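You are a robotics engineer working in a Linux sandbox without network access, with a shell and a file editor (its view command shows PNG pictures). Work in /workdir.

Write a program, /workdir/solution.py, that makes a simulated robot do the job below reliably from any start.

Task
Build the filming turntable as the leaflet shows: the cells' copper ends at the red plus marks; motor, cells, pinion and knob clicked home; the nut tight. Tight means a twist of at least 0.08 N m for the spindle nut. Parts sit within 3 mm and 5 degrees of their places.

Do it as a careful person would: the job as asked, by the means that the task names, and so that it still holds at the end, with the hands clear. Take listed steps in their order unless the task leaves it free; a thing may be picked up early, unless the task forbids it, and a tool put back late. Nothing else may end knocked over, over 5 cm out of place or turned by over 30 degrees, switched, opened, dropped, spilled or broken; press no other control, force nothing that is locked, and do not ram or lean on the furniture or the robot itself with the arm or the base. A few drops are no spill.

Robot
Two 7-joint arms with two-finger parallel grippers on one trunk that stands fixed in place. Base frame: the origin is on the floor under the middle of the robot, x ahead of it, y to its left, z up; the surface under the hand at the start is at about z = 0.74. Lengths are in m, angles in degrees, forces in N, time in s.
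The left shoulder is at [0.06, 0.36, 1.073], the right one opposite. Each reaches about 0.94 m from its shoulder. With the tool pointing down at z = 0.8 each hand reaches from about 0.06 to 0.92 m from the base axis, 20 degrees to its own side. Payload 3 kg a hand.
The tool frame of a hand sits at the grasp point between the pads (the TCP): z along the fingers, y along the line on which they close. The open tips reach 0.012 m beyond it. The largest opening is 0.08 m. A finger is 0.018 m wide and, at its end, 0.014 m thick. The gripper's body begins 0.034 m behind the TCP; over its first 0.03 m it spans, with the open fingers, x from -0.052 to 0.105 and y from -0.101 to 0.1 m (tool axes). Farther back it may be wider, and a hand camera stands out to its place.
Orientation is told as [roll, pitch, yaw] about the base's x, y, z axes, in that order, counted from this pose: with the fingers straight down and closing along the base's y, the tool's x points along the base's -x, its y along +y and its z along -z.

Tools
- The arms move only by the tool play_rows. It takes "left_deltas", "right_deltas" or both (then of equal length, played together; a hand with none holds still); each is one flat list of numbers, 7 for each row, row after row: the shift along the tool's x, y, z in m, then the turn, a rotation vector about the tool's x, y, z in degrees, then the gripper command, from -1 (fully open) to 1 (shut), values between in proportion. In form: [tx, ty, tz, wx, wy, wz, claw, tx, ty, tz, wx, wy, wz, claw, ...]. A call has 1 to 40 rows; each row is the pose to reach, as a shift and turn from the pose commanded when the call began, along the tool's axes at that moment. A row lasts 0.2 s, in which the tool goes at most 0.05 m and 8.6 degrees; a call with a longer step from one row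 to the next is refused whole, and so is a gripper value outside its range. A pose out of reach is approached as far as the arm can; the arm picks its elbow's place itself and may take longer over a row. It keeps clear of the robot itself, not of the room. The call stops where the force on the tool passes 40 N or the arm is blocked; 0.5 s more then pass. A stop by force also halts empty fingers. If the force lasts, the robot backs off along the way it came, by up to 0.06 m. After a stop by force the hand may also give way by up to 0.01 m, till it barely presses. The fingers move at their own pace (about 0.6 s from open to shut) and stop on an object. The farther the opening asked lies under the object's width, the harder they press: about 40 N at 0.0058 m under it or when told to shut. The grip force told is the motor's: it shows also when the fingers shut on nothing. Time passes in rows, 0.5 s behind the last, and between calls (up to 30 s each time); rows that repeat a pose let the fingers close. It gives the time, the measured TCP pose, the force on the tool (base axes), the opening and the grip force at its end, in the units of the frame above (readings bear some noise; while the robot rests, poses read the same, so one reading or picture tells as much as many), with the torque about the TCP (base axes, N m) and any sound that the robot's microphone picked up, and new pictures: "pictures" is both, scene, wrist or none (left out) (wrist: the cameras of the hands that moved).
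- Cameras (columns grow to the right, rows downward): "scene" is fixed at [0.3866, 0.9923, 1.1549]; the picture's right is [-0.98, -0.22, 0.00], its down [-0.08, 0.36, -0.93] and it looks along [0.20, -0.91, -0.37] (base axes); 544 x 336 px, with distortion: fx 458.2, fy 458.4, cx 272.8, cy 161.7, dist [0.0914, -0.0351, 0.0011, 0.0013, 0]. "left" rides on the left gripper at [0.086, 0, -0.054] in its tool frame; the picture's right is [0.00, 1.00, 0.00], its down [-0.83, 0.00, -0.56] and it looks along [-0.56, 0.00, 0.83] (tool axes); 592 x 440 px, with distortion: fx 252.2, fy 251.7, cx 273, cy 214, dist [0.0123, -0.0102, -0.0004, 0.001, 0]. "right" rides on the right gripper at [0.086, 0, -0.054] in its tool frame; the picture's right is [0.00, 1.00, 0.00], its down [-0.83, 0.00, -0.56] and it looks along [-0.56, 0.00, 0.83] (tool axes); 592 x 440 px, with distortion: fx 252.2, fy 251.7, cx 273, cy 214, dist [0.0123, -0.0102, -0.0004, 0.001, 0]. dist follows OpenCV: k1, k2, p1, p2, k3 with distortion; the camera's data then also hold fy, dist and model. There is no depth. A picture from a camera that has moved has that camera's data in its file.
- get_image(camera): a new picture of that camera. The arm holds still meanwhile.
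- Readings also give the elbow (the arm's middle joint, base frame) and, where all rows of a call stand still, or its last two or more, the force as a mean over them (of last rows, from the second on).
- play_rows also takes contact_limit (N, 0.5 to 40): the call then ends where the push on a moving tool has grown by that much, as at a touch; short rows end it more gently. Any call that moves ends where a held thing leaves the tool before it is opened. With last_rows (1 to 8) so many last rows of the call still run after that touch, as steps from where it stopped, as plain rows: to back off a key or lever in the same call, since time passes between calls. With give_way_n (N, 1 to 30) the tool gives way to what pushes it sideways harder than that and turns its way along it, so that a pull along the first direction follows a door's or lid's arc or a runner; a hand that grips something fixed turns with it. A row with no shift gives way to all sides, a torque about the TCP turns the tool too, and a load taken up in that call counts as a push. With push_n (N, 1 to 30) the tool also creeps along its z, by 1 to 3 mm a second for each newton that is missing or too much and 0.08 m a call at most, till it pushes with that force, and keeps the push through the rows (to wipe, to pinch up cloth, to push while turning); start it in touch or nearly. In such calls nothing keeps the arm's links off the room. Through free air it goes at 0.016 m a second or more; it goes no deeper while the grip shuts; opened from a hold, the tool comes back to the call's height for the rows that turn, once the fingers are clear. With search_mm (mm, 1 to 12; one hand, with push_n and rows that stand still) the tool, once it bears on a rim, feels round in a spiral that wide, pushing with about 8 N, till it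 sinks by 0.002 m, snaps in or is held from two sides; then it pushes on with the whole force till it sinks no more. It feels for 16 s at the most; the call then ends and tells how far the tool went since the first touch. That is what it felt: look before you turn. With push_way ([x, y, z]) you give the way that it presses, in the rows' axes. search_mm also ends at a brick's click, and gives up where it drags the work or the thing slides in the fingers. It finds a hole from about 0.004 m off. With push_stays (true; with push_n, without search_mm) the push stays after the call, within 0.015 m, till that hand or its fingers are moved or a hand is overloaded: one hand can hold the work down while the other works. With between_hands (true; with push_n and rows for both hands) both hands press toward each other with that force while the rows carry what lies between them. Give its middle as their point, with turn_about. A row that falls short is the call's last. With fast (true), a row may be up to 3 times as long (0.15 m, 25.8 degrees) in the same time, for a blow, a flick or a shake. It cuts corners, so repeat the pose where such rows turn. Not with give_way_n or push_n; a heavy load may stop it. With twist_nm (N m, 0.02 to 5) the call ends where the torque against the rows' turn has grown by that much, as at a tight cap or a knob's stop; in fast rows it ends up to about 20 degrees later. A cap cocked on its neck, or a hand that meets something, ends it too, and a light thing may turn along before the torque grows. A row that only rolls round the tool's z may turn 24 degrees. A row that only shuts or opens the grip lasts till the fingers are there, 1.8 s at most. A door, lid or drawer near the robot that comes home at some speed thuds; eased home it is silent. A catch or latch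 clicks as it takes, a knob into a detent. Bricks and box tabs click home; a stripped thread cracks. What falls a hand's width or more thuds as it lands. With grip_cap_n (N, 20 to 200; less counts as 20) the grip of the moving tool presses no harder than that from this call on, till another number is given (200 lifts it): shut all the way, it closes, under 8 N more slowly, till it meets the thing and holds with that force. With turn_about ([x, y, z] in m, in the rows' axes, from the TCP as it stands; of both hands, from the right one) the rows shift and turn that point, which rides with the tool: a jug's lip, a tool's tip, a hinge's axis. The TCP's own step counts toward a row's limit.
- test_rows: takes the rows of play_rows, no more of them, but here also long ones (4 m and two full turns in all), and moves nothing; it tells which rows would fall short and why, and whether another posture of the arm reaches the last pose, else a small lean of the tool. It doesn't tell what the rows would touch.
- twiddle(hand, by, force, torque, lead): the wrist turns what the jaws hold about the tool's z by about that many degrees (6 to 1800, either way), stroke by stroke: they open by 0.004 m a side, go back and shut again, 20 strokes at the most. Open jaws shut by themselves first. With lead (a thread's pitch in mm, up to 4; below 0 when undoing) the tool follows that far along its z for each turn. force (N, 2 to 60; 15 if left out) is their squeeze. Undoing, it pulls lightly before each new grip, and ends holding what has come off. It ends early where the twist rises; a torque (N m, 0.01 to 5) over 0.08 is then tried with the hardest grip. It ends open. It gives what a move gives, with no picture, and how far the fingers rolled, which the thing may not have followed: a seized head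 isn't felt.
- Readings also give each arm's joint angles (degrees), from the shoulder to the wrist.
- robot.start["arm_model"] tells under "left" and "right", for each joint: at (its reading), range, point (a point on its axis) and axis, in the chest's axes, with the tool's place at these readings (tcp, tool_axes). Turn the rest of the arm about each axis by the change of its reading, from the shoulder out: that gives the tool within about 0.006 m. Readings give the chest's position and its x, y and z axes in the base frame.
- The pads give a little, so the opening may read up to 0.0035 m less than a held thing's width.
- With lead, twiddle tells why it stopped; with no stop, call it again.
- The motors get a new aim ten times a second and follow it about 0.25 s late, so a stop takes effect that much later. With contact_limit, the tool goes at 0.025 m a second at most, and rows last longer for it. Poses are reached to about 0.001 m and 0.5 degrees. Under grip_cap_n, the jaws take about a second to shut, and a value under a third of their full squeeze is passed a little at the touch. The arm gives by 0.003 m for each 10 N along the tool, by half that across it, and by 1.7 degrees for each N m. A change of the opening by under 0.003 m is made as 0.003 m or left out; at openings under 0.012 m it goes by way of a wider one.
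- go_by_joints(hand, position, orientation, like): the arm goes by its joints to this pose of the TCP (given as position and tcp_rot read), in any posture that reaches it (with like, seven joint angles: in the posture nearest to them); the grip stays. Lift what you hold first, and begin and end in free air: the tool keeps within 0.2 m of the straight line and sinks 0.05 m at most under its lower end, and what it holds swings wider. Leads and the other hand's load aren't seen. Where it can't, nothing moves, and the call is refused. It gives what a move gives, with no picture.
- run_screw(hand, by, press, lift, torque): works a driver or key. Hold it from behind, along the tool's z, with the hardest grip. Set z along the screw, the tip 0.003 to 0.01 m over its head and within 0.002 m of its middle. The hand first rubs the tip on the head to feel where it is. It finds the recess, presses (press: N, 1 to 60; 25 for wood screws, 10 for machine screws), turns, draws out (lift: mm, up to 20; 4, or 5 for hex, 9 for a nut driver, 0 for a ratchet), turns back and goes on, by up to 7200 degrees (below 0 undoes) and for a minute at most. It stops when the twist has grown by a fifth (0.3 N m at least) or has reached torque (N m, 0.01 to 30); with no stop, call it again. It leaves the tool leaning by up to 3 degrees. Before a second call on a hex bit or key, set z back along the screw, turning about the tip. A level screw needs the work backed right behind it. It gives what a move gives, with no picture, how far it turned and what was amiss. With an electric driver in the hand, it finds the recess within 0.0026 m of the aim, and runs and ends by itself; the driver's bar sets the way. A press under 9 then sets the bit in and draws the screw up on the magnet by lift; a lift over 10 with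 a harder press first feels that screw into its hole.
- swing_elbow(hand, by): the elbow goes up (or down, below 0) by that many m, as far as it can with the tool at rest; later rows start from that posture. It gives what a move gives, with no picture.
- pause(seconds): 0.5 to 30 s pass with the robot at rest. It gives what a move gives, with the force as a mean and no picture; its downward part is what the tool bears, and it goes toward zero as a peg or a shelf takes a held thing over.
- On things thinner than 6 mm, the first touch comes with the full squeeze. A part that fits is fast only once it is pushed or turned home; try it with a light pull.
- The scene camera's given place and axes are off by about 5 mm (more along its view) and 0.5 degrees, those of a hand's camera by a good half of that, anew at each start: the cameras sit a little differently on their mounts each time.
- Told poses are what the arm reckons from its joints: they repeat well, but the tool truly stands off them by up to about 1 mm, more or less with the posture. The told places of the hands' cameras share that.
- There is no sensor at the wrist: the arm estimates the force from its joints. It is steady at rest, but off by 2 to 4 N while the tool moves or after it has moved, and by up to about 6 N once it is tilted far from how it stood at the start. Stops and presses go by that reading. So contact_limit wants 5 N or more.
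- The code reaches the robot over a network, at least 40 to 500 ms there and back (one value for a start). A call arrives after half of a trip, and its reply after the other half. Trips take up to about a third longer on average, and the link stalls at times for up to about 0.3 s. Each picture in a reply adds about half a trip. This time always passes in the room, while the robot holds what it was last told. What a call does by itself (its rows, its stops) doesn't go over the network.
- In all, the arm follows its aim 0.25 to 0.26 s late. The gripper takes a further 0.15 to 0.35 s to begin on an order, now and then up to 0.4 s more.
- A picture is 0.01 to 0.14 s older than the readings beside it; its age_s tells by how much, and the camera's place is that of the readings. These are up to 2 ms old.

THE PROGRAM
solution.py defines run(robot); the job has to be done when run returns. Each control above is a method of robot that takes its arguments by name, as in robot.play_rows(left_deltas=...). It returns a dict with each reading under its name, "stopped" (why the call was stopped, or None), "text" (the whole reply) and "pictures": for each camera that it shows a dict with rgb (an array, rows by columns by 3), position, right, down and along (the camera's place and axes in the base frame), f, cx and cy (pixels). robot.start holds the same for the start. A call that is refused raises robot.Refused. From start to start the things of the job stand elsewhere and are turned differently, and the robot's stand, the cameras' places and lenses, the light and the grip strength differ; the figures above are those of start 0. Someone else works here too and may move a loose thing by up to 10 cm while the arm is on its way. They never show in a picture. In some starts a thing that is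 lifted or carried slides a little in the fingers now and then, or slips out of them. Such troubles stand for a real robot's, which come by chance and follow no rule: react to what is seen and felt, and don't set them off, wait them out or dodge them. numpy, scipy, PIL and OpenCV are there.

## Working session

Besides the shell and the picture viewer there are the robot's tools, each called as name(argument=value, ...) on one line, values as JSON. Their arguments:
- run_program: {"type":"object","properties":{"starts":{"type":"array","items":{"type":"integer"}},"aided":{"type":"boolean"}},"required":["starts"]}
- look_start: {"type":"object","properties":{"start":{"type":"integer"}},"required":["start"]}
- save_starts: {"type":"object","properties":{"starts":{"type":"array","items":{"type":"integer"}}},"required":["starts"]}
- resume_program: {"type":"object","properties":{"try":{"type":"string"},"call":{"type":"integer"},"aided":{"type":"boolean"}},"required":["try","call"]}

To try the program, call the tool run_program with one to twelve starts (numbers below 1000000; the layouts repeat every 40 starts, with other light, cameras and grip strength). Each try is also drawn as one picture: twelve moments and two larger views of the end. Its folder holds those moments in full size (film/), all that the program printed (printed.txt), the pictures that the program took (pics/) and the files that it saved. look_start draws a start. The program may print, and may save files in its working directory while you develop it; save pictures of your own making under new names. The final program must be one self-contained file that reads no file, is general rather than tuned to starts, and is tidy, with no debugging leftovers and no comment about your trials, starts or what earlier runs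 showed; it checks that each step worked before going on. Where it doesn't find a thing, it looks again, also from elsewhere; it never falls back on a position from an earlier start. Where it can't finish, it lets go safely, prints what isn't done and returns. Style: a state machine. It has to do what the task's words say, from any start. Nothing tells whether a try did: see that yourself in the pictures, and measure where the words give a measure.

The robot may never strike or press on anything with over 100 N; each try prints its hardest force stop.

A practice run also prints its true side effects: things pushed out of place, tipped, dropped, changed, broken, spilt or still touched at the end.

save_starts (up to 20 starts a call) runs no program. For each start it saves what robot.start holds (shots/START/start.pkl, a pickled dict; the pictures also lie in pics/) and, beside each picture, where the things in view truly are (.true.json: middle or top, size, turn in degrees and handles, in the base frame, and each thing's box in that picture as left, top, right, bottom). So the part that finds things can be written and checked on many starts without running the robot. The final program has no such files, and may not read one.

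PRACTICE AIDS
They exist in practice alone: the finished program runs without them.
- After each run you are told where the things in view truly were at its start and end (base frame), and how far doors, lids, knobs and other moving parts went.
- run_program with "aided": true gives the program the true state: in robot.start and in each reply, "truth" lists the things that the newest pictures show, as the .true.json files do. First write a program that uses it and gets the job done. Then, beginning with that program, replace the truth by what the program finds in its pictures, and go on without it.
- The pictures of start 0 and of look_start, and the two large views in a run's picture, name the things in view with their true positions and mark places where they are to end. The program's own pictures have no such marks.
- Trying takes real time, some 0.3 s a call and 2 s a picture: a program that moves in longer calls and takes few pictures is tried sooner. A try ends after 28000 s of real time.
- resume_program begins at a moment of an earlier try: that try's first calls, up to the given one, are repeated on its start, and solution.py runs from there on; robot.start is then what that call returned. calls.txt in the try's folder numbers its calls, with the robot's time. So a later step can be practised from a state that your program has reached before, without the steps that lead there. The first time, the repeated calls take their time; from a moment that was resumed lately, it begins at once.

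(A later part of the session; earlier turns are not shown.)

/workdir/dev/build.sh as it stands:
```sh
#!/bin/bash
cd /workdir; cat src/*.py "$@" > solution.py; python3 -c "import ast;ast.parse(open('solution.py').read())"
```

```bash
cd /workdir && grep -v Setback runs/040_start105/trace.txt | cut -c1-170 | head -50; python3 dev/resume.py 035_start108:495; dev/build.sh dev/log.py tmp/h.py
```

```text
1136 c21 SURVEY  H [622.7  42.8 749. ] yaw -0.5 board [654.   44.6] pla[648 395] pli[ 679 -130] rol[600 104] nut[ 693 -327] kno[ 519 -335]
        errors pla 4 pli 1 rol 1 nut 0 kno 1
1147 c26 LOCATE roller [601.  105.4 761.5] tilt 90 yaw 129  err [ 0.   0.4 -0.5] true tilt 67 yaw 128.0
1147 c26 PLAN roller 
       {'contact_limit': 6}  F [ 0.8 -2.   2.2] w 0.0 touch
       {'push_n': 8, 'contact_limit': 16}  F [ 0.9 -2.2  6.8] w 0.0 
1177 c30 DRAG roller to [-15.9  57.4  13.6] at [-8.6 51.4 76.9]
1183 c34 LOCATE roller [608.7 101.7 762.6] tilt 49 yaw 139  err [-0.3 -0.3  0.6] true tilt 58 yaw 139.0
1197 c37 PLAN roller left cost 23.0 lean 0/11 PINCH w 18 in hand [ 3.   0.6 14.7]
       {'contact_limit': 6}  F [ 1.   2.  -0.5] w 20.5 
       {'contact_limit': 6}  F [ 1.6  1.7 -1.6] w 20.5 
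1214 c47 PICK roller held [ 2.9  0.6 14.8] pitch 0.1 w 15.8 true [ 4.7 -0.3 15. ]
       {'contact_limit': 6}  rise 0.4 F [ 1.5  1.7 -1.3] w 15.8 touch
1226 c53 SET_DOWN roller 
1233 c58 LOCATE roller [ 521.  -102.2  757. ] tilt 49 yaw 99  err [-0.  -1.2  1. ] true tilt 58 yaw 99.0
1242 c61 PLAN roller right cost 6.4 lean 26/15 seat w 16 in hand [0. 0. 8.]
       {'contact_limit': 6}  F [ 1.1 -0.6 -0.1] w 23.8 
1256 c69 PICK roller held [-0.4  0.   8.7] pitch -0.8 w 14.8 true [0.1 0.3 9.3]
1268 c76 ALIGN roller held [-0.4  0.   8.7] pitch -0.8 w 14.8 true [-0.8 -0.3  8.4] H [623.7  43.3 748.2] yaw -0.3 q 0.36 true [624.   43.7] -1.0 REL [0.4 0.6 0.4] tilt 4
       {'contact_limit': 6}  rise -0.4 F [ 0.2 -1.8  2.3] w 14.8 
1272 c77 INSERT roller 
1272 c77 PRESS roller 
1280 c83 CHECK roller  H [623.7  43.4 748.3] yaw -0.5 q 0.39 true [624.   43.7] -1.0 | off [-0.1  0.3 -0.7] ang 1.1 q 0.30 true off [-0.1 -0.  -0.2] tilt 45
1286 c85 FINISH roller 
Not done: knob, platter, nut, plinth
sim 1286 s, cpu 31 s, rss 981 MB, elbow out [229, 321]
```

resume_program(try="035_start108", call=495, aided=true)

```text
start 108: the program ran to its end; ended at 1605 s after 253 calls; force stops 1, the hardest at 40 N; side effects: none; picture: runs/041_start108/film.png
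truly, at the start (base frame, m): small gear middle [0.521, -0.159, 0.746], turned 62.0 degrees; large gear middle [0.774, -0.248, 0.755], turned -65.0 degrees; orange roller middle [0.735, 0.175, 0.756], turned 107.0 degrees; orange roller middle [0.794, 0.098, 0.756], turned -53.0 degrees; orange roller middle [0.767, 0.246, 0.756], turned -108.0 degrees; black platter middle [0.742, 0.428, 0.759], turned -117.0 degrees; display plinth middle [0.814, 0.022, 0.764], turned -72.0 degrees; gear motor middle [0.527, -0.084, 0.757], turned -1.0 degrees; green cell middle [0.512, 0.244, 0.747], turned 141.0 degrees; green cell middle [0.639, 0.246, 0.755], turned 40.0 degrees; brass pinion middle [0.67, -0.105, 0.759], turned -90.0 degrees; speed knob middle [0.542, -0.258, 0.756], turned -14.0 degrees; spindle nut middle [0.729, -0.178, 0.754], turned 67.0 degrees; turntable housing middle [0.657, 0.045, 0.78], turned -90.0 degrees; blue kit board middle [0.705, 0.045, 0.753], turned -90.0 degrees
truly, at the end (base frame, m): small gear middle [0.692, 0.005, 0.778], turned -82.0 degrees; large gear middle [0.674, 0.045, 0.779], turned 73.0 degrees; orange roller middle [0.734, 0.01, 0.778], turned -32.0 degrees; orange roller middle [0.674, 0.114, 0.778], turned -90.0 degrees; orange roller middle [0.612, 0.01, 0.778], turned 30.0 degrees; black platter middle [0.742, 0.429, 0.759], turned -117.0 degrees; display plinth middle [0.814, 0.022, 0.764], turned -72.0 degrees; gear motor middle [0.673, -0.007, 0.767], turned 71.0 degrees; green cell middle [0.719, 0.063, 0.765], turned -90.0 degrees; green cell middle [0.629, 0.063, 0.765], turned -90.0 degrees; brass pinion middle [0.673, -0.007, 0.777], turned -58.0 degrees; speed knob middle [0.542, -0.258, 0.756], turned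 -14.0 degrees; spindle nut middle [0.729, -0.178, 0.754], turned 67.0 degrees
Setback: no room to take the roller
Setback: no room to take the roller
Setback: no room to take the roller
Setback: no room to take the roller
Setback: no room to take the roller
Setback: no room to take the roller
Setback: no room to take the roller
Setback: no room to take the roller
Setback: no room to take the roller
Setback: no room to take the roller
Setback: no room to take the roller
Setback: no room to take the roller
Setback: no room to take the roller
Setback: no room to take the roller
Setback: no room to take the roller
Setback: the housing is not where it was
Not done: knob, platter, nut, plinth
sim 1605 s, cpu 214 s, rss 1065 MB, elbow out [232, 320]
```

```bash
cd /workdir && grep -v Setback runs/041_start108/trace.txt | cut -c1-150 | grep -v "PLAN roller $" | head -60
```

```text
 914 c21 SURVEY  H [672.2  44.3 748.3] yaw 0.2 board [705.1  44.8] pla[743 426] pli[813  22] rol[712   0] nut[ 728 -178] kno[ 541 -259]
        errors pla 2 pli 1 rol 1 nut 1 kno 2
 929 c28 LOCATE roller [713.5   0.3 761.5] tilt 90 yaw 168  err [ 0.5 -0.7 -0.5] true tilt 180 yaw -11.0
       {'contact_limit': 6}  F [-0.6  0.3  6.5] w 0.0 
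       {'push_n': 8, 'contact_limit': 16}  F [-1.1 -1.3  8.2] w 0.0 
 954 c33 DRAG roller to [ 41.4 -42.7  13.6] at [ 43.6 -51.9  75.2]
 962 c37 LOCATE roller [716.4   0.7 761.5] tilt 90 yaw 168  err [ 0.4 -0.3 -0.5] true tilt 180 yaw -11.0
       {'contact_limit': 6}  F [-1.8 -0.4  6.2] w 0.0 
       {'push_n': 8, 'contact_limit': 16}  F [-0.3  1.1  0.9] w 4.9 the force on the tool passed its limit at 40 N (the readings are from after the st
 987 c41 DRAG roller to [ 38.2 -51.6  13.6] at [ 30.8 -63.6  78.6]
1004 c49 LOCATE roller [719.    0.5 761.3] tilt 90 yaw -43  err [-1.  -0.5 -0.7] true tilt 160 yaw -44.0
       {'contact_limit': 6}  F [-0.9  0.6 -1.3] w 0.0 touch
       {'push_n': 8, 'contact_limit': 16}  F [0.  3.3 7.8] w 0.0 
1028 c54 DRAG roller to [ 46.9 -45.7  13.4] at [ 41.4 -54.2  72.5]
1035 c59 LOCATE roller [720.1  -0.7 761.7] tilt 90 yaw 126  err [-0.9 -0.7 -0.3] true tilt 157 yaw -58.0
       {'contact_limit': 6}  F [0.8 0.1 2.1] w 0.0 
       {'push_n': 8, 'contact_limit': 16}  F [ 0.7 -3.8  8.4] w 0.0 
1060 c64 DRAG roller to [ 46.4 -43.7  13.7] at [ 44.  -51.6  71.7]
1067 c69 LOCATE roller [719.3   0.5 761.7] tilt 90 yaw -37  err [-0.7 -0.5 -0.3] true tilt 157 yaw -38.0
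       {'contact_limit': 6}  F [-2.3  0.   2.9] w 0.0 
       {'push_n': 8, 'contact_limit': 16}  F [-0.6  1.6  8.8] w 0.0 
1092 c73 DRAG roller to [ 42.4 -50.   13.7] at [ 29.7 -65.3  69.2]
1100 c78 LOCATE roller [712.8  -4.6 761.7] tilt 90 yaw -55  err [-1.2 -0.6 -0.3] true tilt 135 yaw -54.0
       {'contact_limit': 6}  F [ 0.3 -1.4  4.4] w 0.0 
       {'push_n': 8, 'contact_limit': 16}  F [ 0.5 -2.7  8. ] w 0.0 
1123 c82 DRAG roller to [ 42.2 -47.5  13.5] at [ 40.3 -53.3  72.7]
1130 c86 LOCATE roller [715.1  -2.8 761.5] tilt 90 yaw -58  err [-0.9 -0.8 -0.5] true tilt 157 yaw -56.0
       {'contact_limit': 6}  F [-0.4 -2.3  3.5] w 0.0 touch
       {'push_n': 8, 'contact_limit': 16}  F [-0.5 -1.8  8.1] w 0.0 
1165 c94 DRAG roller to [ 44.5 -45.9  13.5] at [ 41.8 -47.5  78. ]
1176 c101 LOCATE roller [718.9  -3.1 761.4] tilt 90 yaw 105  err [ 0.9 -0.1 -0.6] true tilt 180 yaw -78.0
       {'contact_limit': 6}  F [-0.5 -0.6  3.1] w 0.0 touch
       {'push_n': 8, 'contact_limit': 16}  F [-2.1 -4.3  7.7] w 0.0 
1204 c106 DRAG roller to [ 46.7 -46.3  13.7] at [ 46.9 -54.2  74.5]
1210 c110 LOCATE roller [722.5  -2.7 761.7] tilt 90 yaw 107  err [ 0.5 -0.7 -0.3] true tilt 157 yaw -76.0
       {'contact_limit': 6}  F [ 0.2 -1.   2.1] w 0.0 touch
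       {'push_n': 8, 'contact_limit': 16}  F [0.1 0.4 8.1] w 0.0 
1237 c115 DRAG roller to [ 42.6 -51.9  13.8] at [ 35.9 -59.9  78.6]
1252 c123 LOCATE roller [714.1  -3.1 761.3] tilt 90 yaw -76  err [-0.9 -0.1 -0.7] true tilt 157 yaw -74.0
       {'contact_limit': 6}  F [ 1.3 -1.5  4.3] w 0.0 
       {'push_n': 8, 'contact_limit': 16}  F [-0.1 -0.5  6.6] w 0.0 
1277 c128 DRAG roller to [ 43.4 -46.1  13.5] at [ 42.3 -49.1  76.7]
1288 c134 LOCATE roller [713.8  -3.6 760.8] tilt 90 yaw -83  err [-1.2 -0.6 -1.2] true tilt 157 yaw -82.0
       {'contact_limit': 6}  F [-0.4 -1.1  2.4] w 0.0 touch
       {'push_n': 8, 'contact_limit': 16}  F [ 0.6 -4.6  8.5] w 0.0 
1324 c144 DRAG roller to [ 41.4 -45.2  13.2] at [ 41.2 -53.2  74.6]
1330 c148 LOCATE roller [715.7   1.3 761.7] tilt 90 yaw 99  err [ 0.7  0.3 -0.3] true tilt 157 yaw -81.0
1330 c148 PLAN roller left cost 35.2 lean 15/5 PINCH w 17 in hand [ 6.  -2.  14.8]
       {'contact_limit': 6}  F [ 0.  -1.5  2.4] w 0.0 
       {'push_n': 8, 'contact_limit': 16}  F [ 0.6 -3.7  7.9] w 0.0 
1362 c155 DRAG roller to [ 41.9 -43.5  13.8] at [ 40.1 -52.9  72.5]
1370 c160 LOCATE roller [713.4   2.3 761.4] tilt 90 yaw 77  err [-0.6  0.3 -0.6] true tilt 157 yaw -103.0
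       {'contact_limit': 6}  F [0.9 0.  0.8] w 0.0 touch
       {'push_n': 8, 'contact_limit': 16}  F [0.8 2.5 9. ] w 0.0 
1399 c165 DRAG roller to [ 41.1 -46.8  13.3] at [ 40.5 -62.   70.8]
1405 c169 LOCATE roller [712.9  -5.5 762.6] tilt 40 yaw 50  err [-1.1 -0.5  0.6] true tilt 139 yaw -132.0
       {'contact_limit': 6}  F [-0.4 -0.9  3.8] w 0.0 
       {'push_n': 8, 'contact_limit': 16}  F [-0.3  3.6  8.7] w 0.0 
1432 c174 DRAG roller to [ 40.8 -53.1  14.8] at [ 40.8 -54.   75.4]
1438 c178 LOCATE roller [715.1 -10.3 762.2] tilt 52 yaw 13  err [-0.9 -0.3  0.2] true tilt 134 yaw -166.0
```

```bash
cd /workdir; rm -rf tmp/src_041; cp -r src tmp/src_041; tail -42 runs/041_start108/trace.txt | cut -c1-210; cat tmp/flip.py
```

```text
       {'push_n': 8, 'contact_limit': 16}  F [0.8 2.5 9. ] w 0.0 
1399 c165 DRAG roller to [ 41.1 -46.8  13.3] at [ 40.5 -62.   70.8]
1405 c169 LOCATE roller [712.9  -5.5 762.6] tilt 40 yaw 50  err [-1.1 -0.5  0.6] true tilt 139 yaw -132.0
Setback: no room to take the roller
1405 c169 PLAN roller 
       {'contact_limit': 6}  F [-0.4 -0.9  3.8] w 0.0 
       {'push_n': 8, 'contact_limit': 16}  F [-0.3  3.6  8.7] w 0.0 
1432 c174 DRAG roller to [ 40.8 -53.1  14.8] at [ 40.8 -54.   75.4]
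1438 c178 LOCATE roller [715.1 -10.3 762.2] tilt 52 yaw 13  err [-0.9 -0.3  0.2] true tilt 134 yaw -166.0
Setback: no room to take the roller
1438 c178 PLAN roller 
       {'contact_limit': 6}  F [ 0.6 -0.3  2.8] w 0.0 
       {'push_n': 8, 'contact_limit': 16}  F [6.5 0.6 8.8] w 0.0 
1460 c182 DRAG roller to [ 38.1 -56.3  14.3] at [ 31.6 -61.8  71.6]
1468 c187 LOCATE roller [706.5 -12.9 762. ] tilt 50 yaw 14  err [-1.5  0.1  0. ] true tilt 134 yaw -166.0
1468 c187 PLAN roller right cost 36.3 lean 0/10 PINCH w 17 in hand [ 0.  -0.2 14.7]
       {'contact_limit': 6}  F [ 0.8 -0.7 -1.7] w 19.0 
1492 c195 PICK roller held [ 0.1 -0.2 14.6] pitch -0.1 w 15.6 true [-0.6  1.2 14.4]
       {'contact_limit': 6}  rise -1.2 F [ 1.1 -0.6  2.4] w 15.6 
1508 c201 SET_DOWN roller 
1515 c205 LOCATE roller [581.7 -41.1 756.8] tilt 51 yaw -161  err [-0.3 -1.1  0.8] true tilt 134 yaw 19.0
1524 c208 PLAN roller left cost 11.6 lean 14/25 seat w 16 in hand [0.  0.  6.5]
       {'contact_limit': 6}  F [ 0.6 -0.9  1.1] w 23.7 
1536 c215 PICK roller held [0.2 0.  6.8] pitch 1.4 w 14.8 true [0.5 1.  7.7]
Setback: the housing is not where it was
1542 c218 ALIGN roller held [0.2 0.  9. ] pitch 1.4 w 14.8 true [1.7 0.8 8.5] H [672.4  44.9 748.2] yaw 0.0 q 0.18 true [673.  45.] 0.0 REL [-1.9 -0.4  0.9] tilt 157
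1544 c219 RECOVER roller 
       {'contact_limit': 6}  rise 0.0 F [-0.9 -1.8  2.5] w 14.8 touch
1556 c225 SET_DOWN roller 
1564 c231 LOCATE roller [579.7 121.2 755.6] tilt 90 yaw 140  err [ 0.7 -0.8 -0.4] true tilt 157 yaw -40.0
1564 c231 PLAN roller left cost 10.2 lean 0/0 seat w 16 in hand [0. 0. 5.]
       {'contact_limit': 6}  F [-0.7 -0.5  1.6] w 23.4 
       {'contact_limit': 6}  F [-1.1 -1.   1. ] w 23.4 
1579 c238 PICK roller held [0.7 0.  5.3] pitch 0.0 w 14.8 true [1.2 0.6 4.3]
1589 c244 ALIGN roller held [0.7 0.  4.4] pitch 0.0 w 14.8 true [1.  0.8 4. ] H [673.9  44.6 748.1] yaw -0.3 q 0.34 true [673.  45.] 0.0 REL [ 0.5 -0.6  0.7] tilt 156
       {'contact_limit': 6}  rise -0.2 F [-0.3 -0.4  3.9] w 14.8 
1592 c245 INSERT roller 
1592 c245 PRESS roller 
1599 c251 CHECK roller  H [673.8  44.6 747.9] yaw -0.3 q 0.37 true [673.  45.] 0.0 | off [0.  0.2 0. ] ang 0.9 q 0.36 true off [-0.2  0.7 -0.1] tilt 157
1605 c253 FINISH roller 
Not done: knob, platter, nut, plinth
sim 1605 s, cpu 214 s, rss 1065 MB, elbow out [232, 320]
exec(open('/workdir/tmp/tight.py').read().split('res={}')[0].replace("if len(sys.argv)>2: exec(open(sys.argv[2]).read())",""))
for name in sys.argv[2:]:
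  kind=KIND[name]
  for n in range(N):
    H=level_frame(rng.choice([625,675,725]),rng.uniform(-100,100),748); sc=stage(kind,H)
    for tilt in (180,90):
        P=resting_pose(kind,H[:2,3]+(rng.uniform(-100,50),-150),rng.uniform(0,360),tilt); part=Part(kind,P); sc.loose=[part]; t0=time.time()
        m=plan_part(part,sc,arms,0)
        if m is None: print(name,tilt,'none'); continue
        E=sc.housing@m.place
        print(name,tilt,'-> %.0f'%angle_between(E[:3,2],Z),'cost %.1f lean %.0f/%.0f w %d gap %.1f seat %s'%(m.cost,angle_between(m.grasp[:3,2],-Z),angle_between((E@m.hold.pose)[:3,2],-Z),m.hold.width,m.gap,m.seat is not None),inverse(m.hold.pose)[:3,3],carry(inverse(sc.board),E[:3,3]),'%.0fs'%(time.time()-t0),flush=True)
```

```bash
cd /workdir && wc -l src/*.py && ls runs | tail -20
```

```text
   309 src/10_geometry.py
   144 src/20_kit.py
   218 src/30_vision.py
   246 src/35_find.py
   221 src/40_arm.py
   205 src/45_scene.py
   293 src/50_plan.py
   457 src/60_builder.py
  2093 total
034_start104
034_start105
034_start76
034_start83
034_start86
034_start93
035_start102
035_start105
035_start106
035_start107
035_start108
035_start109
035_start76
035_start86
036_start103
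037_start109
038_start109
039_start93
040_start105
041_start108
```

```bash
cd /workdir && cat src/60_builder.py
```

```text
# ---------------------------------------------------------------------------------------------
# The state machine
# ---------------------------------------------------------------------------------------------

STATIONS = ((500, 380, 20), (720, 380, 5), (720, 110, 5), (500, 110, 20))       # x, y, pitch
SURVEY_HEIGHT = 970.0
CALIBRATION_LOOKS = ((-40, 0, 190), (20, 0, 230), (80, 20, 200), (150, 0, 190))     # yaw, pitch, distance
LEAST_QUALITY = 0.12
EASED, GENTLE, FIRM, HARD = 4, 8, 24, 30    # N
SNUG_TWIST, TIGHT_TWIST = 0.1, 0.16         # N m
THUMB_OPENING = 10.0
MOST_SETBACKS = 20


class State(Enum):
    SURVEY = auto()         # look over the bench and list the loose parts
    SCOUR = auto()          # look into the housing for a part that may have fallen there
    CHOOSE = auto()         # take the next step of the leaflet
    LOCATE = auto()         # look closely at the part
    PLAN = auto()           # choose arm, hold and seat
    DRAG = auto()           # draw it out of a corner where it can't be gripped
    PICK = auto()
    SET_DOWN = auto()       # put the part on the board, to take it anew
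    ALIGN = auto()          # bring it over its seat, by sight
    INSERT = auto()         # let it in, by feel
    PRESS = auto()          # push it home
    THUMB = auto()          # the same from above, where it slides in the fingers
    SCREW = auto()
    TIGHTEN = auto()
    CHECK = auto()          # let go and see whether it sits right
    MEND = auto()           # press all that should click once more, as a click is missing
    RECOVER = auto()        # free the hand after a mishap
    FINISH = auto()
    DONE = auto()


class Builder:
    """Each state is the method of its name, which gives the next state."""

    def __init__(self, robot):
        self.robot = robot
        self.arms = [Arm(robot, side) for side in ('right', 'left')]
        self.scene = self.part = self.move = None
        self.held = None            # the part's pose in the tool's frame, while it is held
        self.setbacks = 0           # since the last step that was done
        self.undone = []

    def run(self):
        state = State.SURVEY
        while state is not State.DONE:
            try:
                state = getattr(self, state.name.lower())()
            except Exception as mishap:         # whatever has gone wrong, the hand is freed first
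                self.arm.forget_aim()
                state = self.setback(mishap, State.RECOVER)
        self.undone += [kind.name for kind in LEAFLET_ORDER if self.scene is None or self.scene.free_seats(kind)]
        print('Not done: ' + ', '.join(self.undone) if self.undone else 'The turntable is built.')

    def setback(self, what, then):
        print('Setback:', what)
        self.setbacks += 1
        if self.part is not None:
            self.part.troubles += 1
        if self.setbacks <= MOST_SETBACKS:
            return then
        return {1: State.RECOVER, 2: State.FINISH}.get(self.setbacks - MOST_SETBACKS, State.DONE)

    # Helpers ---------------------------------------------------------------------------------

    def use(self, arm, afresh=False):
        for other in self.arms:
            if other is not arm:
                other.park()
        self.arm = arm
        if afresh or arm.parked:
            arm.take_posture(*READY)

    def holding(self):
        slack = 5.0 if self.move.seat is None else 2.5
        return (self.held is not None and not self.arm.shut
                and abs(self.arm.opening + PAD_GIVE - self.move.hold.width) < slack)

    def clicks(self):
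        """Books the clicks and pops that have been heard to the seat in hand, and gives its balance."""
        for arm in self.arms:
            self.move.seat.clicks, arm.clicks = self.move.seat.clicks + arm.clicks, 0
        return self.move.seat.clicks

    def click_missing(self):
        return self.clicks() < int(self.part.kind.clicks)

    def push_home(self, *forces):
        """Bears down with one force after another till the click is there, and eases off."""
        for force in forces:
            if self.click_missing():
                self.arm.bear_down(force)
        self.arm.bear_down(EASED)

    def load(self):
        return np.empty((0, 3)) if self.held is None else carry(self.held, self.part.kind.shape.cloud[::5])

    def goal(self):
        """The tool's pose that puts the held part where it is meant to go."""
        return self.scene.housing @ self.move.place @ inverse(self.held)

    def rise(self):
        return self.arm.tool[2, 3] - self.goal()[2, 3]

    def look_down(self, pose, terrain, opening=None):
        """A view from beside the pose, where the camera has what is under the fingers straight below it."""
        load = self.load()
        poses = np.array([pose @ frame(X * -aside) for aside in (70, 50, 30, 0)])
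        poses[:, 2, 3] = pose[2, 3]
        room = terrain.gaps(poses, np.vstack([hand_cloud(0, FULL_OPENING), load]))[:, -1]
        poses[:, 2, 3] += np.clip(12 - room, 0, 60)
        costs = self.arm.effort(poses) + np.clip(12 - room, 0, None) / 15 + np.arange(len(poses))
        self.arm.travel(poses[costs.argmin()], terrain, load, opening)
        return self.arm.look()

    def look_around(self, centre, distance, cover, used=()):
        """Two views of a place from different sides, by the arm that has it easier."""
        terrain, views = self.scene.terrain(), []
        options = {arm: viewpoints(arm, centre, distance, terrain, cover, used) for arm in self.arms}
        self.use(min(options, key=lambda arm: options[arm][0] + arm.parked))
        for pose in options[self.arm][1:]:
            self.arm.travel(pose, terrain, opening=FULL_OPENING)
            views.append(self.arm.look())
        return views

    def let_go(self):
        """Opens and draws straight up; the part is taken to stay where it is."""
        arm = self.arm
        if self.held is not None:
            centre, axis = (arm.tool @ self.held)[:3, [3, 2]].T
            self.part.pose, self.held = axis_frame(centre, axis), None
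        arm.set_opening(max(arm.opening, self.move.hold.width + 2 * RELEASE_GAP))
        arm.lift(45)

    def lose(self):
        return self.setback(f'the {self.part.kind.name} has slipped', State.RECOVER)

    # States ----------------------------------------------------------------------------------

    def survey(self):
        views, housing = [], None
        for arm in sorted(self.arms, key=lambda arm: arm is not self.arm):
            self.use(arm, afresh=True)
            seen = []
            for x, y, pitch in STATIONS + 25 * np.sin(self.setbacks * np.array([1.7, 2.9, 0])):
                arm.move(frame((x, y * arm.sign, SURVEY_HEIGHT), hand_rotation(0, pitch)), opening=FULL_OPENING)
                seen.append(arm.look())
            if not arm.lens.known:
                balance_white(seen)
                housing = spot_housing(seen)
                if housing is None:
                    return self.setback('no housing in sight', State.SURVEY)
                close, outward = [], heading(housing[:3, 3] - arm.shoulder)
                for yaw, pitch, distance in CALIBRATION_LOOKS:
                    target = np.r_[housing[:2, 3], BOARD_Z + 12]
                    arm.move(looking_pose(target, distance, hand_rotation(outward - arm.sign * yaw, pitch)))
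                    close.append(arm.look())
                housing = calibrate(close, housing)
                if rate(HOUSING, close, housing).quality < 2 * LEAST_QUALITY:
                    arm.lens = Lens()
                    return self.setback('the housing is not where it seemed', State.SURVEY)
                arm.lens.known = True
                for view in seen:
                    view.renew()
            views += seen
        if self.scene is None:
            self.scene = Scene(spot_board(views, housing), housing, [arm.shoulder for arm in self.arms])
            for arm in self.arms:
                arm.wall = arm.sign * self.scene.board[1, 3] + BENCH_HALF
        elif not self.scene.find_housing(views):
            return self.setback('no housing in sight', State.SURVEY)
        self.scene.take_stock(views)
        kind = self.scene.next_kind()
        return State.SCOUR if kind and kind.paint in NEUTRALS and self.scene.least_doubt(kind) else State.CHOOSE

    def scour(self):
        scene, kind = self.scene, self.scene.next_kind()
        views = self.look_around(scene.housing[:3, 3] + Z * 20, 190, Shape([]), self.part.looks if self.part else ())
        scene.follow_housing(views)
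        seen = scene.search_housing(kind, [view.against(scene.assembly, scene.housing) for view in views])
        tried = sum(scene.in_housing(place) for place in scene.vain[kind])
        if seen.quality > 0.4 * kind.sure and tried < 2 * scene.least_doubt(kind):
            scene.loose = [part for part in scene.loose if part.kind is not kind] + [Part(kind, seen.pose)]
        return State.CHOOSE

    def choose(self):
        kind = self.scene.next_kind()
        if kind is None:
            return State.FINISH
        parts = [part for part in self.scene.loose if part.kind is kind]
        if not parts:
            return self.setback(f'no {kind.name} in sight', State.SURVEY)
        self.part = min(parts, key=lambda part: (part.troubles + 3 * self.scene.doubt(kind, part.pose[:3, 3]),
                                                 -part.pose[0, 3]))
        if self.part.troubles < 4:
            return State.LOCATE
        self.scene.vain[kind].append(self.part.pose[:3, 3])
        return State.SURVEY

    def locate(self):
        scene, part = self.scene, self.part
        centre, cover = part.pose[:3, 3], scene.cover(part.pose[:3, 3], part)
        views = self.look_around(centre, 130 + 0.8 * part.kind.shape.radius, cover, part.looks)
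        part.looks += tuple(view.tool for view in views)
        share = 1.0
        if scene.in_housing(centre) and not part.kind.blinds:
            scene.follow_housing([view.without(part.kind.shape, part.pose) for view in views])
            views, share = [view.against(scene.assembly, scene.housing) for view in views], 0.5

        rivals = [kind for kind in LOOK_ALIKES if scene.free_seats(kind)] if part.kind in LOOK_ALIKES else [part.kind]
        seen = {kind: find_pose(kind, views, centre, cover) for kind in rivals}
        kind = max(seen, key=lambda kind: seen[kind].merit)
        sunk = carry(seen[kind].pose, kind.shape.cloud)[:, 2].min() < TABLE_Z - 4
        if sunk or seen[kind].quality < max(LEAST_QUALITY, share * kind.sure * 0.8 ** scene.doubt(kind, centre)):
            scene.vain[part.kind].append(centre)
            return self.setback(f'the {part.kind.name} is not where it was', State.SURVEY)
        part.pose = seen[kind].pose
        if kind is not part.kind:
            scene.vain[part.kind].append(centre)
            return self.setback(f'that is the {kind.name}', State.CHOOSE if scene.rename(part, kind) else State.SURVEY)
        scene.refresh_around(part, views)
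        return State.PLAN

    def plan(self):
        self.move = plan_part(self.part, self.scene, self.arms, 2 * self.part.shifts)
        if self.move is None or self.move.gap == PINCH_GAP and self.part.troubles % 3 == 2:
            return self.setback(f'no room to take the {self.part.kind.name}', State.DRAG)
        self.use(self.move.arm)
        if self.move.seat is not None and self.part.kind.blinds:
            terrain = self.scene.terrain()
            above = shifted(self.scene.housing @ self.move.place @ self.move.hold.pose, Z * 70)
            if not self.scene.follow_housing([self.look_down(above, terrain)]):
                return self.setback('the housing is not where it was', State.SURVEY)
        return State.PICK

    def drag(self):
        part, scene = self.part, self.scene
        move = plan_drag(part, scene, self.arms)
        if move is None:
            return State.CHOOSE
        self.use(move.arm)
        arm, motion = move.arm, scene.housing @ move.place @ inverse(part.pose)
        arm.travel(shifted(move.grasp, Z * 25), scene.terrain(), opening=0)
        arm.feel(shifted(move.grasp, -3 * Z), step=2)
        if arm.tool[2, 3] < move.grasp[2, 3] + 3:
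            arm.press(GENTLE, list(arm.path([motion @ arm.aim], step=1.5, turn_step=2)), contact_limit=2 * GENTLE)
            part.pose = shifted(part.pose, (motion @ part.pose - part.pose)[:3, 3] / 2)
        arm.lift(45)
        arm.failures.append(move.grasp)
        return State.LOCATE

    def pick(self):
        arm, part, hold, scene = self.arm, self.part, self.move.hold, self.scene
        shape, cover = part.kind.shape, scene.cover(part.pose[:3, 3], part)
        pose = self.move.grasp @ inverse(hold.pose)
        terrain, opening = scene.terrain(), hold.width + 2 * self.move.gap
        views = [self.look_down(shifted(self.move.grasp, Z * 45), terrain, opening)]
        seen = follow(shape, views, pose, cover, reach=4, height=0.2, tilt=0.3)
        if seen.quality < LEAST_QUALITY:
            return self.setback(f'the {part.kind.name} has moved', State.LOCATE)

        grasp = seen.pose @ hold.pose
        clear = 6 + np.ptp(carry(pose, shape.cloud)[:, 2])
        arm.come_over(shifted(grasp, Z * clear), terrain, hand_cloud(hold.width, opening))
        arm.feel(grasp, step=3)
        if np.linalg.norm(arm.tool[:3, 3] - grasp[:3, 3]) > 2.2:
            arm.failures.append(self.move.grasp)
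            arm.lift(45)
            return self.setback(f'the fingers did not get down beside the {part.kind.name}', State.CHOOSE)

        views.append(arm.look())
        slant = abs(90 * part.kind.lies - angle_between(pose[:3, 2], Z))
        seen = follow(shape, views, seen.pose, cover, reach=2, height=1.5, tilt=0.3 + 0.15 * slant)
        if seen.quality < LEAST_QUALITY:
            arm.lift(45)
            return self.setback(f'the {part.kind.name} is not between the fingers', State.CHOOSE)
        off = (seen.pose @ hold.pose - arm.tool)[:3, 3]
        if np.linalg.norm(off) > 1.2:
            arm.feel(shifted(arm.aim, off), step=1)
        self.held = squared(inverse(arm.tool) @ seen.pose, inverse(hold.pose))
        arm.set_opening(0)
        if not self.holding():
            arm.failures.append(self.move.grasp)
            self.let_go()
            return self.setback(f'no good grip on the {part.kind.name}', State.CHOOSE)
        if self.move.seat is None:
            return State.SET_DOWN
        off = self.goal()[:3, 3] - arm.tool[:3, 3]
        if (part.kind.clicks or part.kind.lead) and np.linalg.norm(off[:2]) < 2 and abs(off[2]) < part.kind.mouth:
            return State.SCREW if part.kind.lead else State.PRESS
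        return State.ALIGN

    def set_down(self):
        arm, part = self.arm, self.part
        arm.lift(12, step=4)
        arm.travel(shifted(self.goal(), Z * 12), self.scene.terrain(part), self.load())
        arm.feel(shifted(self.goal(), -3 * Z), step=2)
        self.let_go()
        part.shifts += 1
        if self.setbacks > MOST_SETBACKS:
            return State.FINISH
        return State.LOCATE if part.shifts < 4 else self.setback('one more shift', State.LOCATE)

    def align(self):
        arm, kind, scene = self.arm, self.part.kind, self.scene
        arm.lift(12, step=4)
        self.move.seat.clicks = min(self.clicks(), 0)
        held, width, terrain = self.held, self.move.hold.width, scene.terrain(self.part)
        views = [self.look_down(shifted(self.goal(), Z * (kind.entry + 30)), terrain)]
        for rise in (kind.entry + 6, kind.entry + 3):
            if not self.holding():
                return self.lose()
            self.held = follow_held(kind.shape, views, held)
            past = [view.without(kind.shape, view.tool @ self.held) for view in views]
            if not kind.blinds and not scene.follow_housing(past):
                return self.setback('the housing is not where it was', State.RECOVER)
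            cloud = np.vstack([hand_cloud(width, width), self.load()])
            arm.come_over(shifted(self.goal(), Z * rise), terrain, cloud, step=20)
            views += [arm.look()] if len(views) < 2 else []
        return State.INSERT

    def insert(self):
        arm, kind = self.arm, self.part.kind
        arm.feel(shifted(self.goal(), -Z), step=1.5)
        if self.rise() > kind.mouth and self.holding():
            arm.bear_down(GENTLE)
        if self.rise() > kind.mouth and self.holding():
            arm.press(GENTLE, search_mm=3)
        if not self.holding():
            return self.lose()
        if self.rise() <= kind.mouth:
            return State.SCREW if kind.lead else State.PRESS
        arm.lift(25)
        return self.setback(f'the {kind.name} did not go in', State.RECOVER if self.part.troubles % 2 else State.ALIGN)

    def press(self):
        arm, kind = self.arm, self.part.kind
        if kind.clicks:
            self.push_home(GENTLE, FIRM)
            self.let_go()
            return State.THUMB if self.click_missing() else State.CHECK
        if self.rise() > 1.2:
            arm.bear_down(GENTLE)
        if self.rise() > 1.2 and not kind.lies:
            about = arm.aim @ self.held
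            arm.press(GENTLE, [about @ level_frame(0, 0, 0, 12 * share) @ inverse(self.held)
                               for share in np.sin(np.linspace(0, 2 * np.pi, 17))])
        return State.CHECK

    def thumb(self):
        arm = self.arm
        lowest = np.array([9 * np.clip(-20 * arm.aim[2, 0], -1, 1), 0, FINGER_TIP])
        pose = shifted(arm.aim, self.part.pose[:3, 3] - carry(arm.aim, lowest))
        arm.move(shifted(pose, Z * 20), opening=THUMB_OPENING, step=5)
        arm.feel(pose, step=2)
        self.push_home(FIRM, HARD)
        arm.lift(40)
        self.move.seat.forced += 1
        return State.CHECK

    def screw(self):
        """Runs the nut down. The hand lags behind it, so its rise is reckoned from the turns."""
        arm, kind, rise = self.arm, self.part.kind, self.rise()
        for _ in range(4):
            rise -= arm.twiddle(900, kind.lead, SNUG_TWIST) * kind.lead / 360
            stopped = arm.stopped
            arm.feel(shifted(arm.aim, Z * (max(rise, 0) - self.rise())), step=1.5)
            if stopped:
                break
        if not stopped or 'twist' not in stopped:
            return State.CHECK
        if rise < 3:
            return State.TIGHTEN
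        arm.twiddle(-900, -kind.lead, 2 * TIGHT_TWIST)
        return self.setback(f'the {kind.name} binds', State.ALIGN) if self.holding() else State.CHECK

    def tighten(self):
        """Bears down, so that the housing can't turn along, and turns till the twist is there."""
        arm, seat = self.arm, self.move.seat
        arm.set_opening(0)
        if self.holding():
            arm.bear_down(GENTLE)
            arm.press(GENTLE, [arm.aim @ level_frame(0, 0, 0, angle) for angle in range(1, 16)],
                      twist_nm=SNUG_TWIST if seat.forced else TIGHT_TWIST)
            seat.tight = 'torque grew' in (arm.stopped or '')
            seat.forced += 1
        return State.CHECK

    def check(self):
        arm, part, scene, seat, kind = self.arm, self.part, self.scene, self.move.seat, self.part.kind
        if self.held is not None:
            self.let_go()
        arm.set_opening(FULL_OPENING)
        views = [arm.look(), self.look_down(arm.aim, scene.terrain())]
        if not scene.follow_housing([view.without(kind.shape, part.pose) for view in views]) and not kind.blinds:
            return self.setback('the housing is not where it was', State.SURVEY)
        meant = scene.housing @ self.move.place
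        seen = follow(kind.shape, views, meant, scene.cover(meant[:3, 3], part), reach=4, height=3, tilt=3)
        off = (seen.pose - meant)[:3, 3]
        if (seen.quality < LEAST_QUALITY or np.linalg.norm(off) > 2.6 or np.linalg.norm(off[:2]) > kind.leeway
                or angle_between(seen.pose[:3, 2], meant[:3, 2]) > 5):
            return self.setback(f'the {kind.name} does not sit right', State.LOCATE)
        if kind.clicks and self.click_missing() and seat.forced < 2:
            return self.setback(f'the {kind.name} has not clicked', State.LOCATE)
        if kind.lead and not seat.tight:
            return self.setback(f'the {kind.name} is not tight', State.LOCATE)
        scene.build(part, seat)
        self.setbacks = 0
        return State.MEND if self.click_missing() else State.CHOOSE

    def mend(self):
        arm, scene, terrain = self.arm, self.scene, self.scene.terrain()
        for seat in reversed([seat for seat in scene.seats if seat.taken and seat.kind.clicks]):
            place = scene.housing @ seat.pose
            top = carry(place, seat.kind.shape.cloud)[:, 2].max()
            poses = frame((*place[:2, 3], top + FINGER_TIP + 2), hand_rotation(0)) @ SPINS
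            costs = arm.effort(poses) + terrain.crowding(poses, hand_cloud(0, THUMB_OPENING))
            if self.click_missing() and costs.min() < np.inf:
                arm.travel(shifted(poses[costs.argmin()], Z * 10), terrain, opening=THUMB_OPENING)
                arm.feel(shifted(poses[costs.argmin()], -6 * Z), step=2)
                self.push_home(FIRM, HARD)
                arm.lift(45)
        if self.click_missing():
            self.undone.append(f'a click is missing since the {self.part.kind.name} was put in')
        return State.CHOOSE

    def recover(self):
        arm, part, scene = self.arm, self.part, self.scene
        lost = self.held is not None and (arm.shut or arm.asked_opening > 0)
        if lost:
            self.held = None
            scene.loose.remove(part)
        arm.lift(min(30, CLEAR_HEIGHT - arm.aim[2, 3]))
        if self.held is not None:
            self.move = plan_set_down(part, self.held, self.move, scene, self.arms)
            return State.SET_DOWN
        if self.setbacks > MOST_SETBACKS:
            return State.FINISH
        fell_in = lost and part.kind.paint in NEUTRALS and scene.in_housing(arm.tool[:3, 3])
        return State.SCOUR if fell_in else State.SURVEY

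    def finish(self):
        if self.held is not None:
            self.arm.feel(shifted(self.arm.aim, Z * (TABLE_Z - self.arm.aim[2, 3])), step=4)
            self.let_go()
        for arm in self.arms:
            arm.park()
        return State.DONE


def run(robot):
    Builder(robot).run()
```

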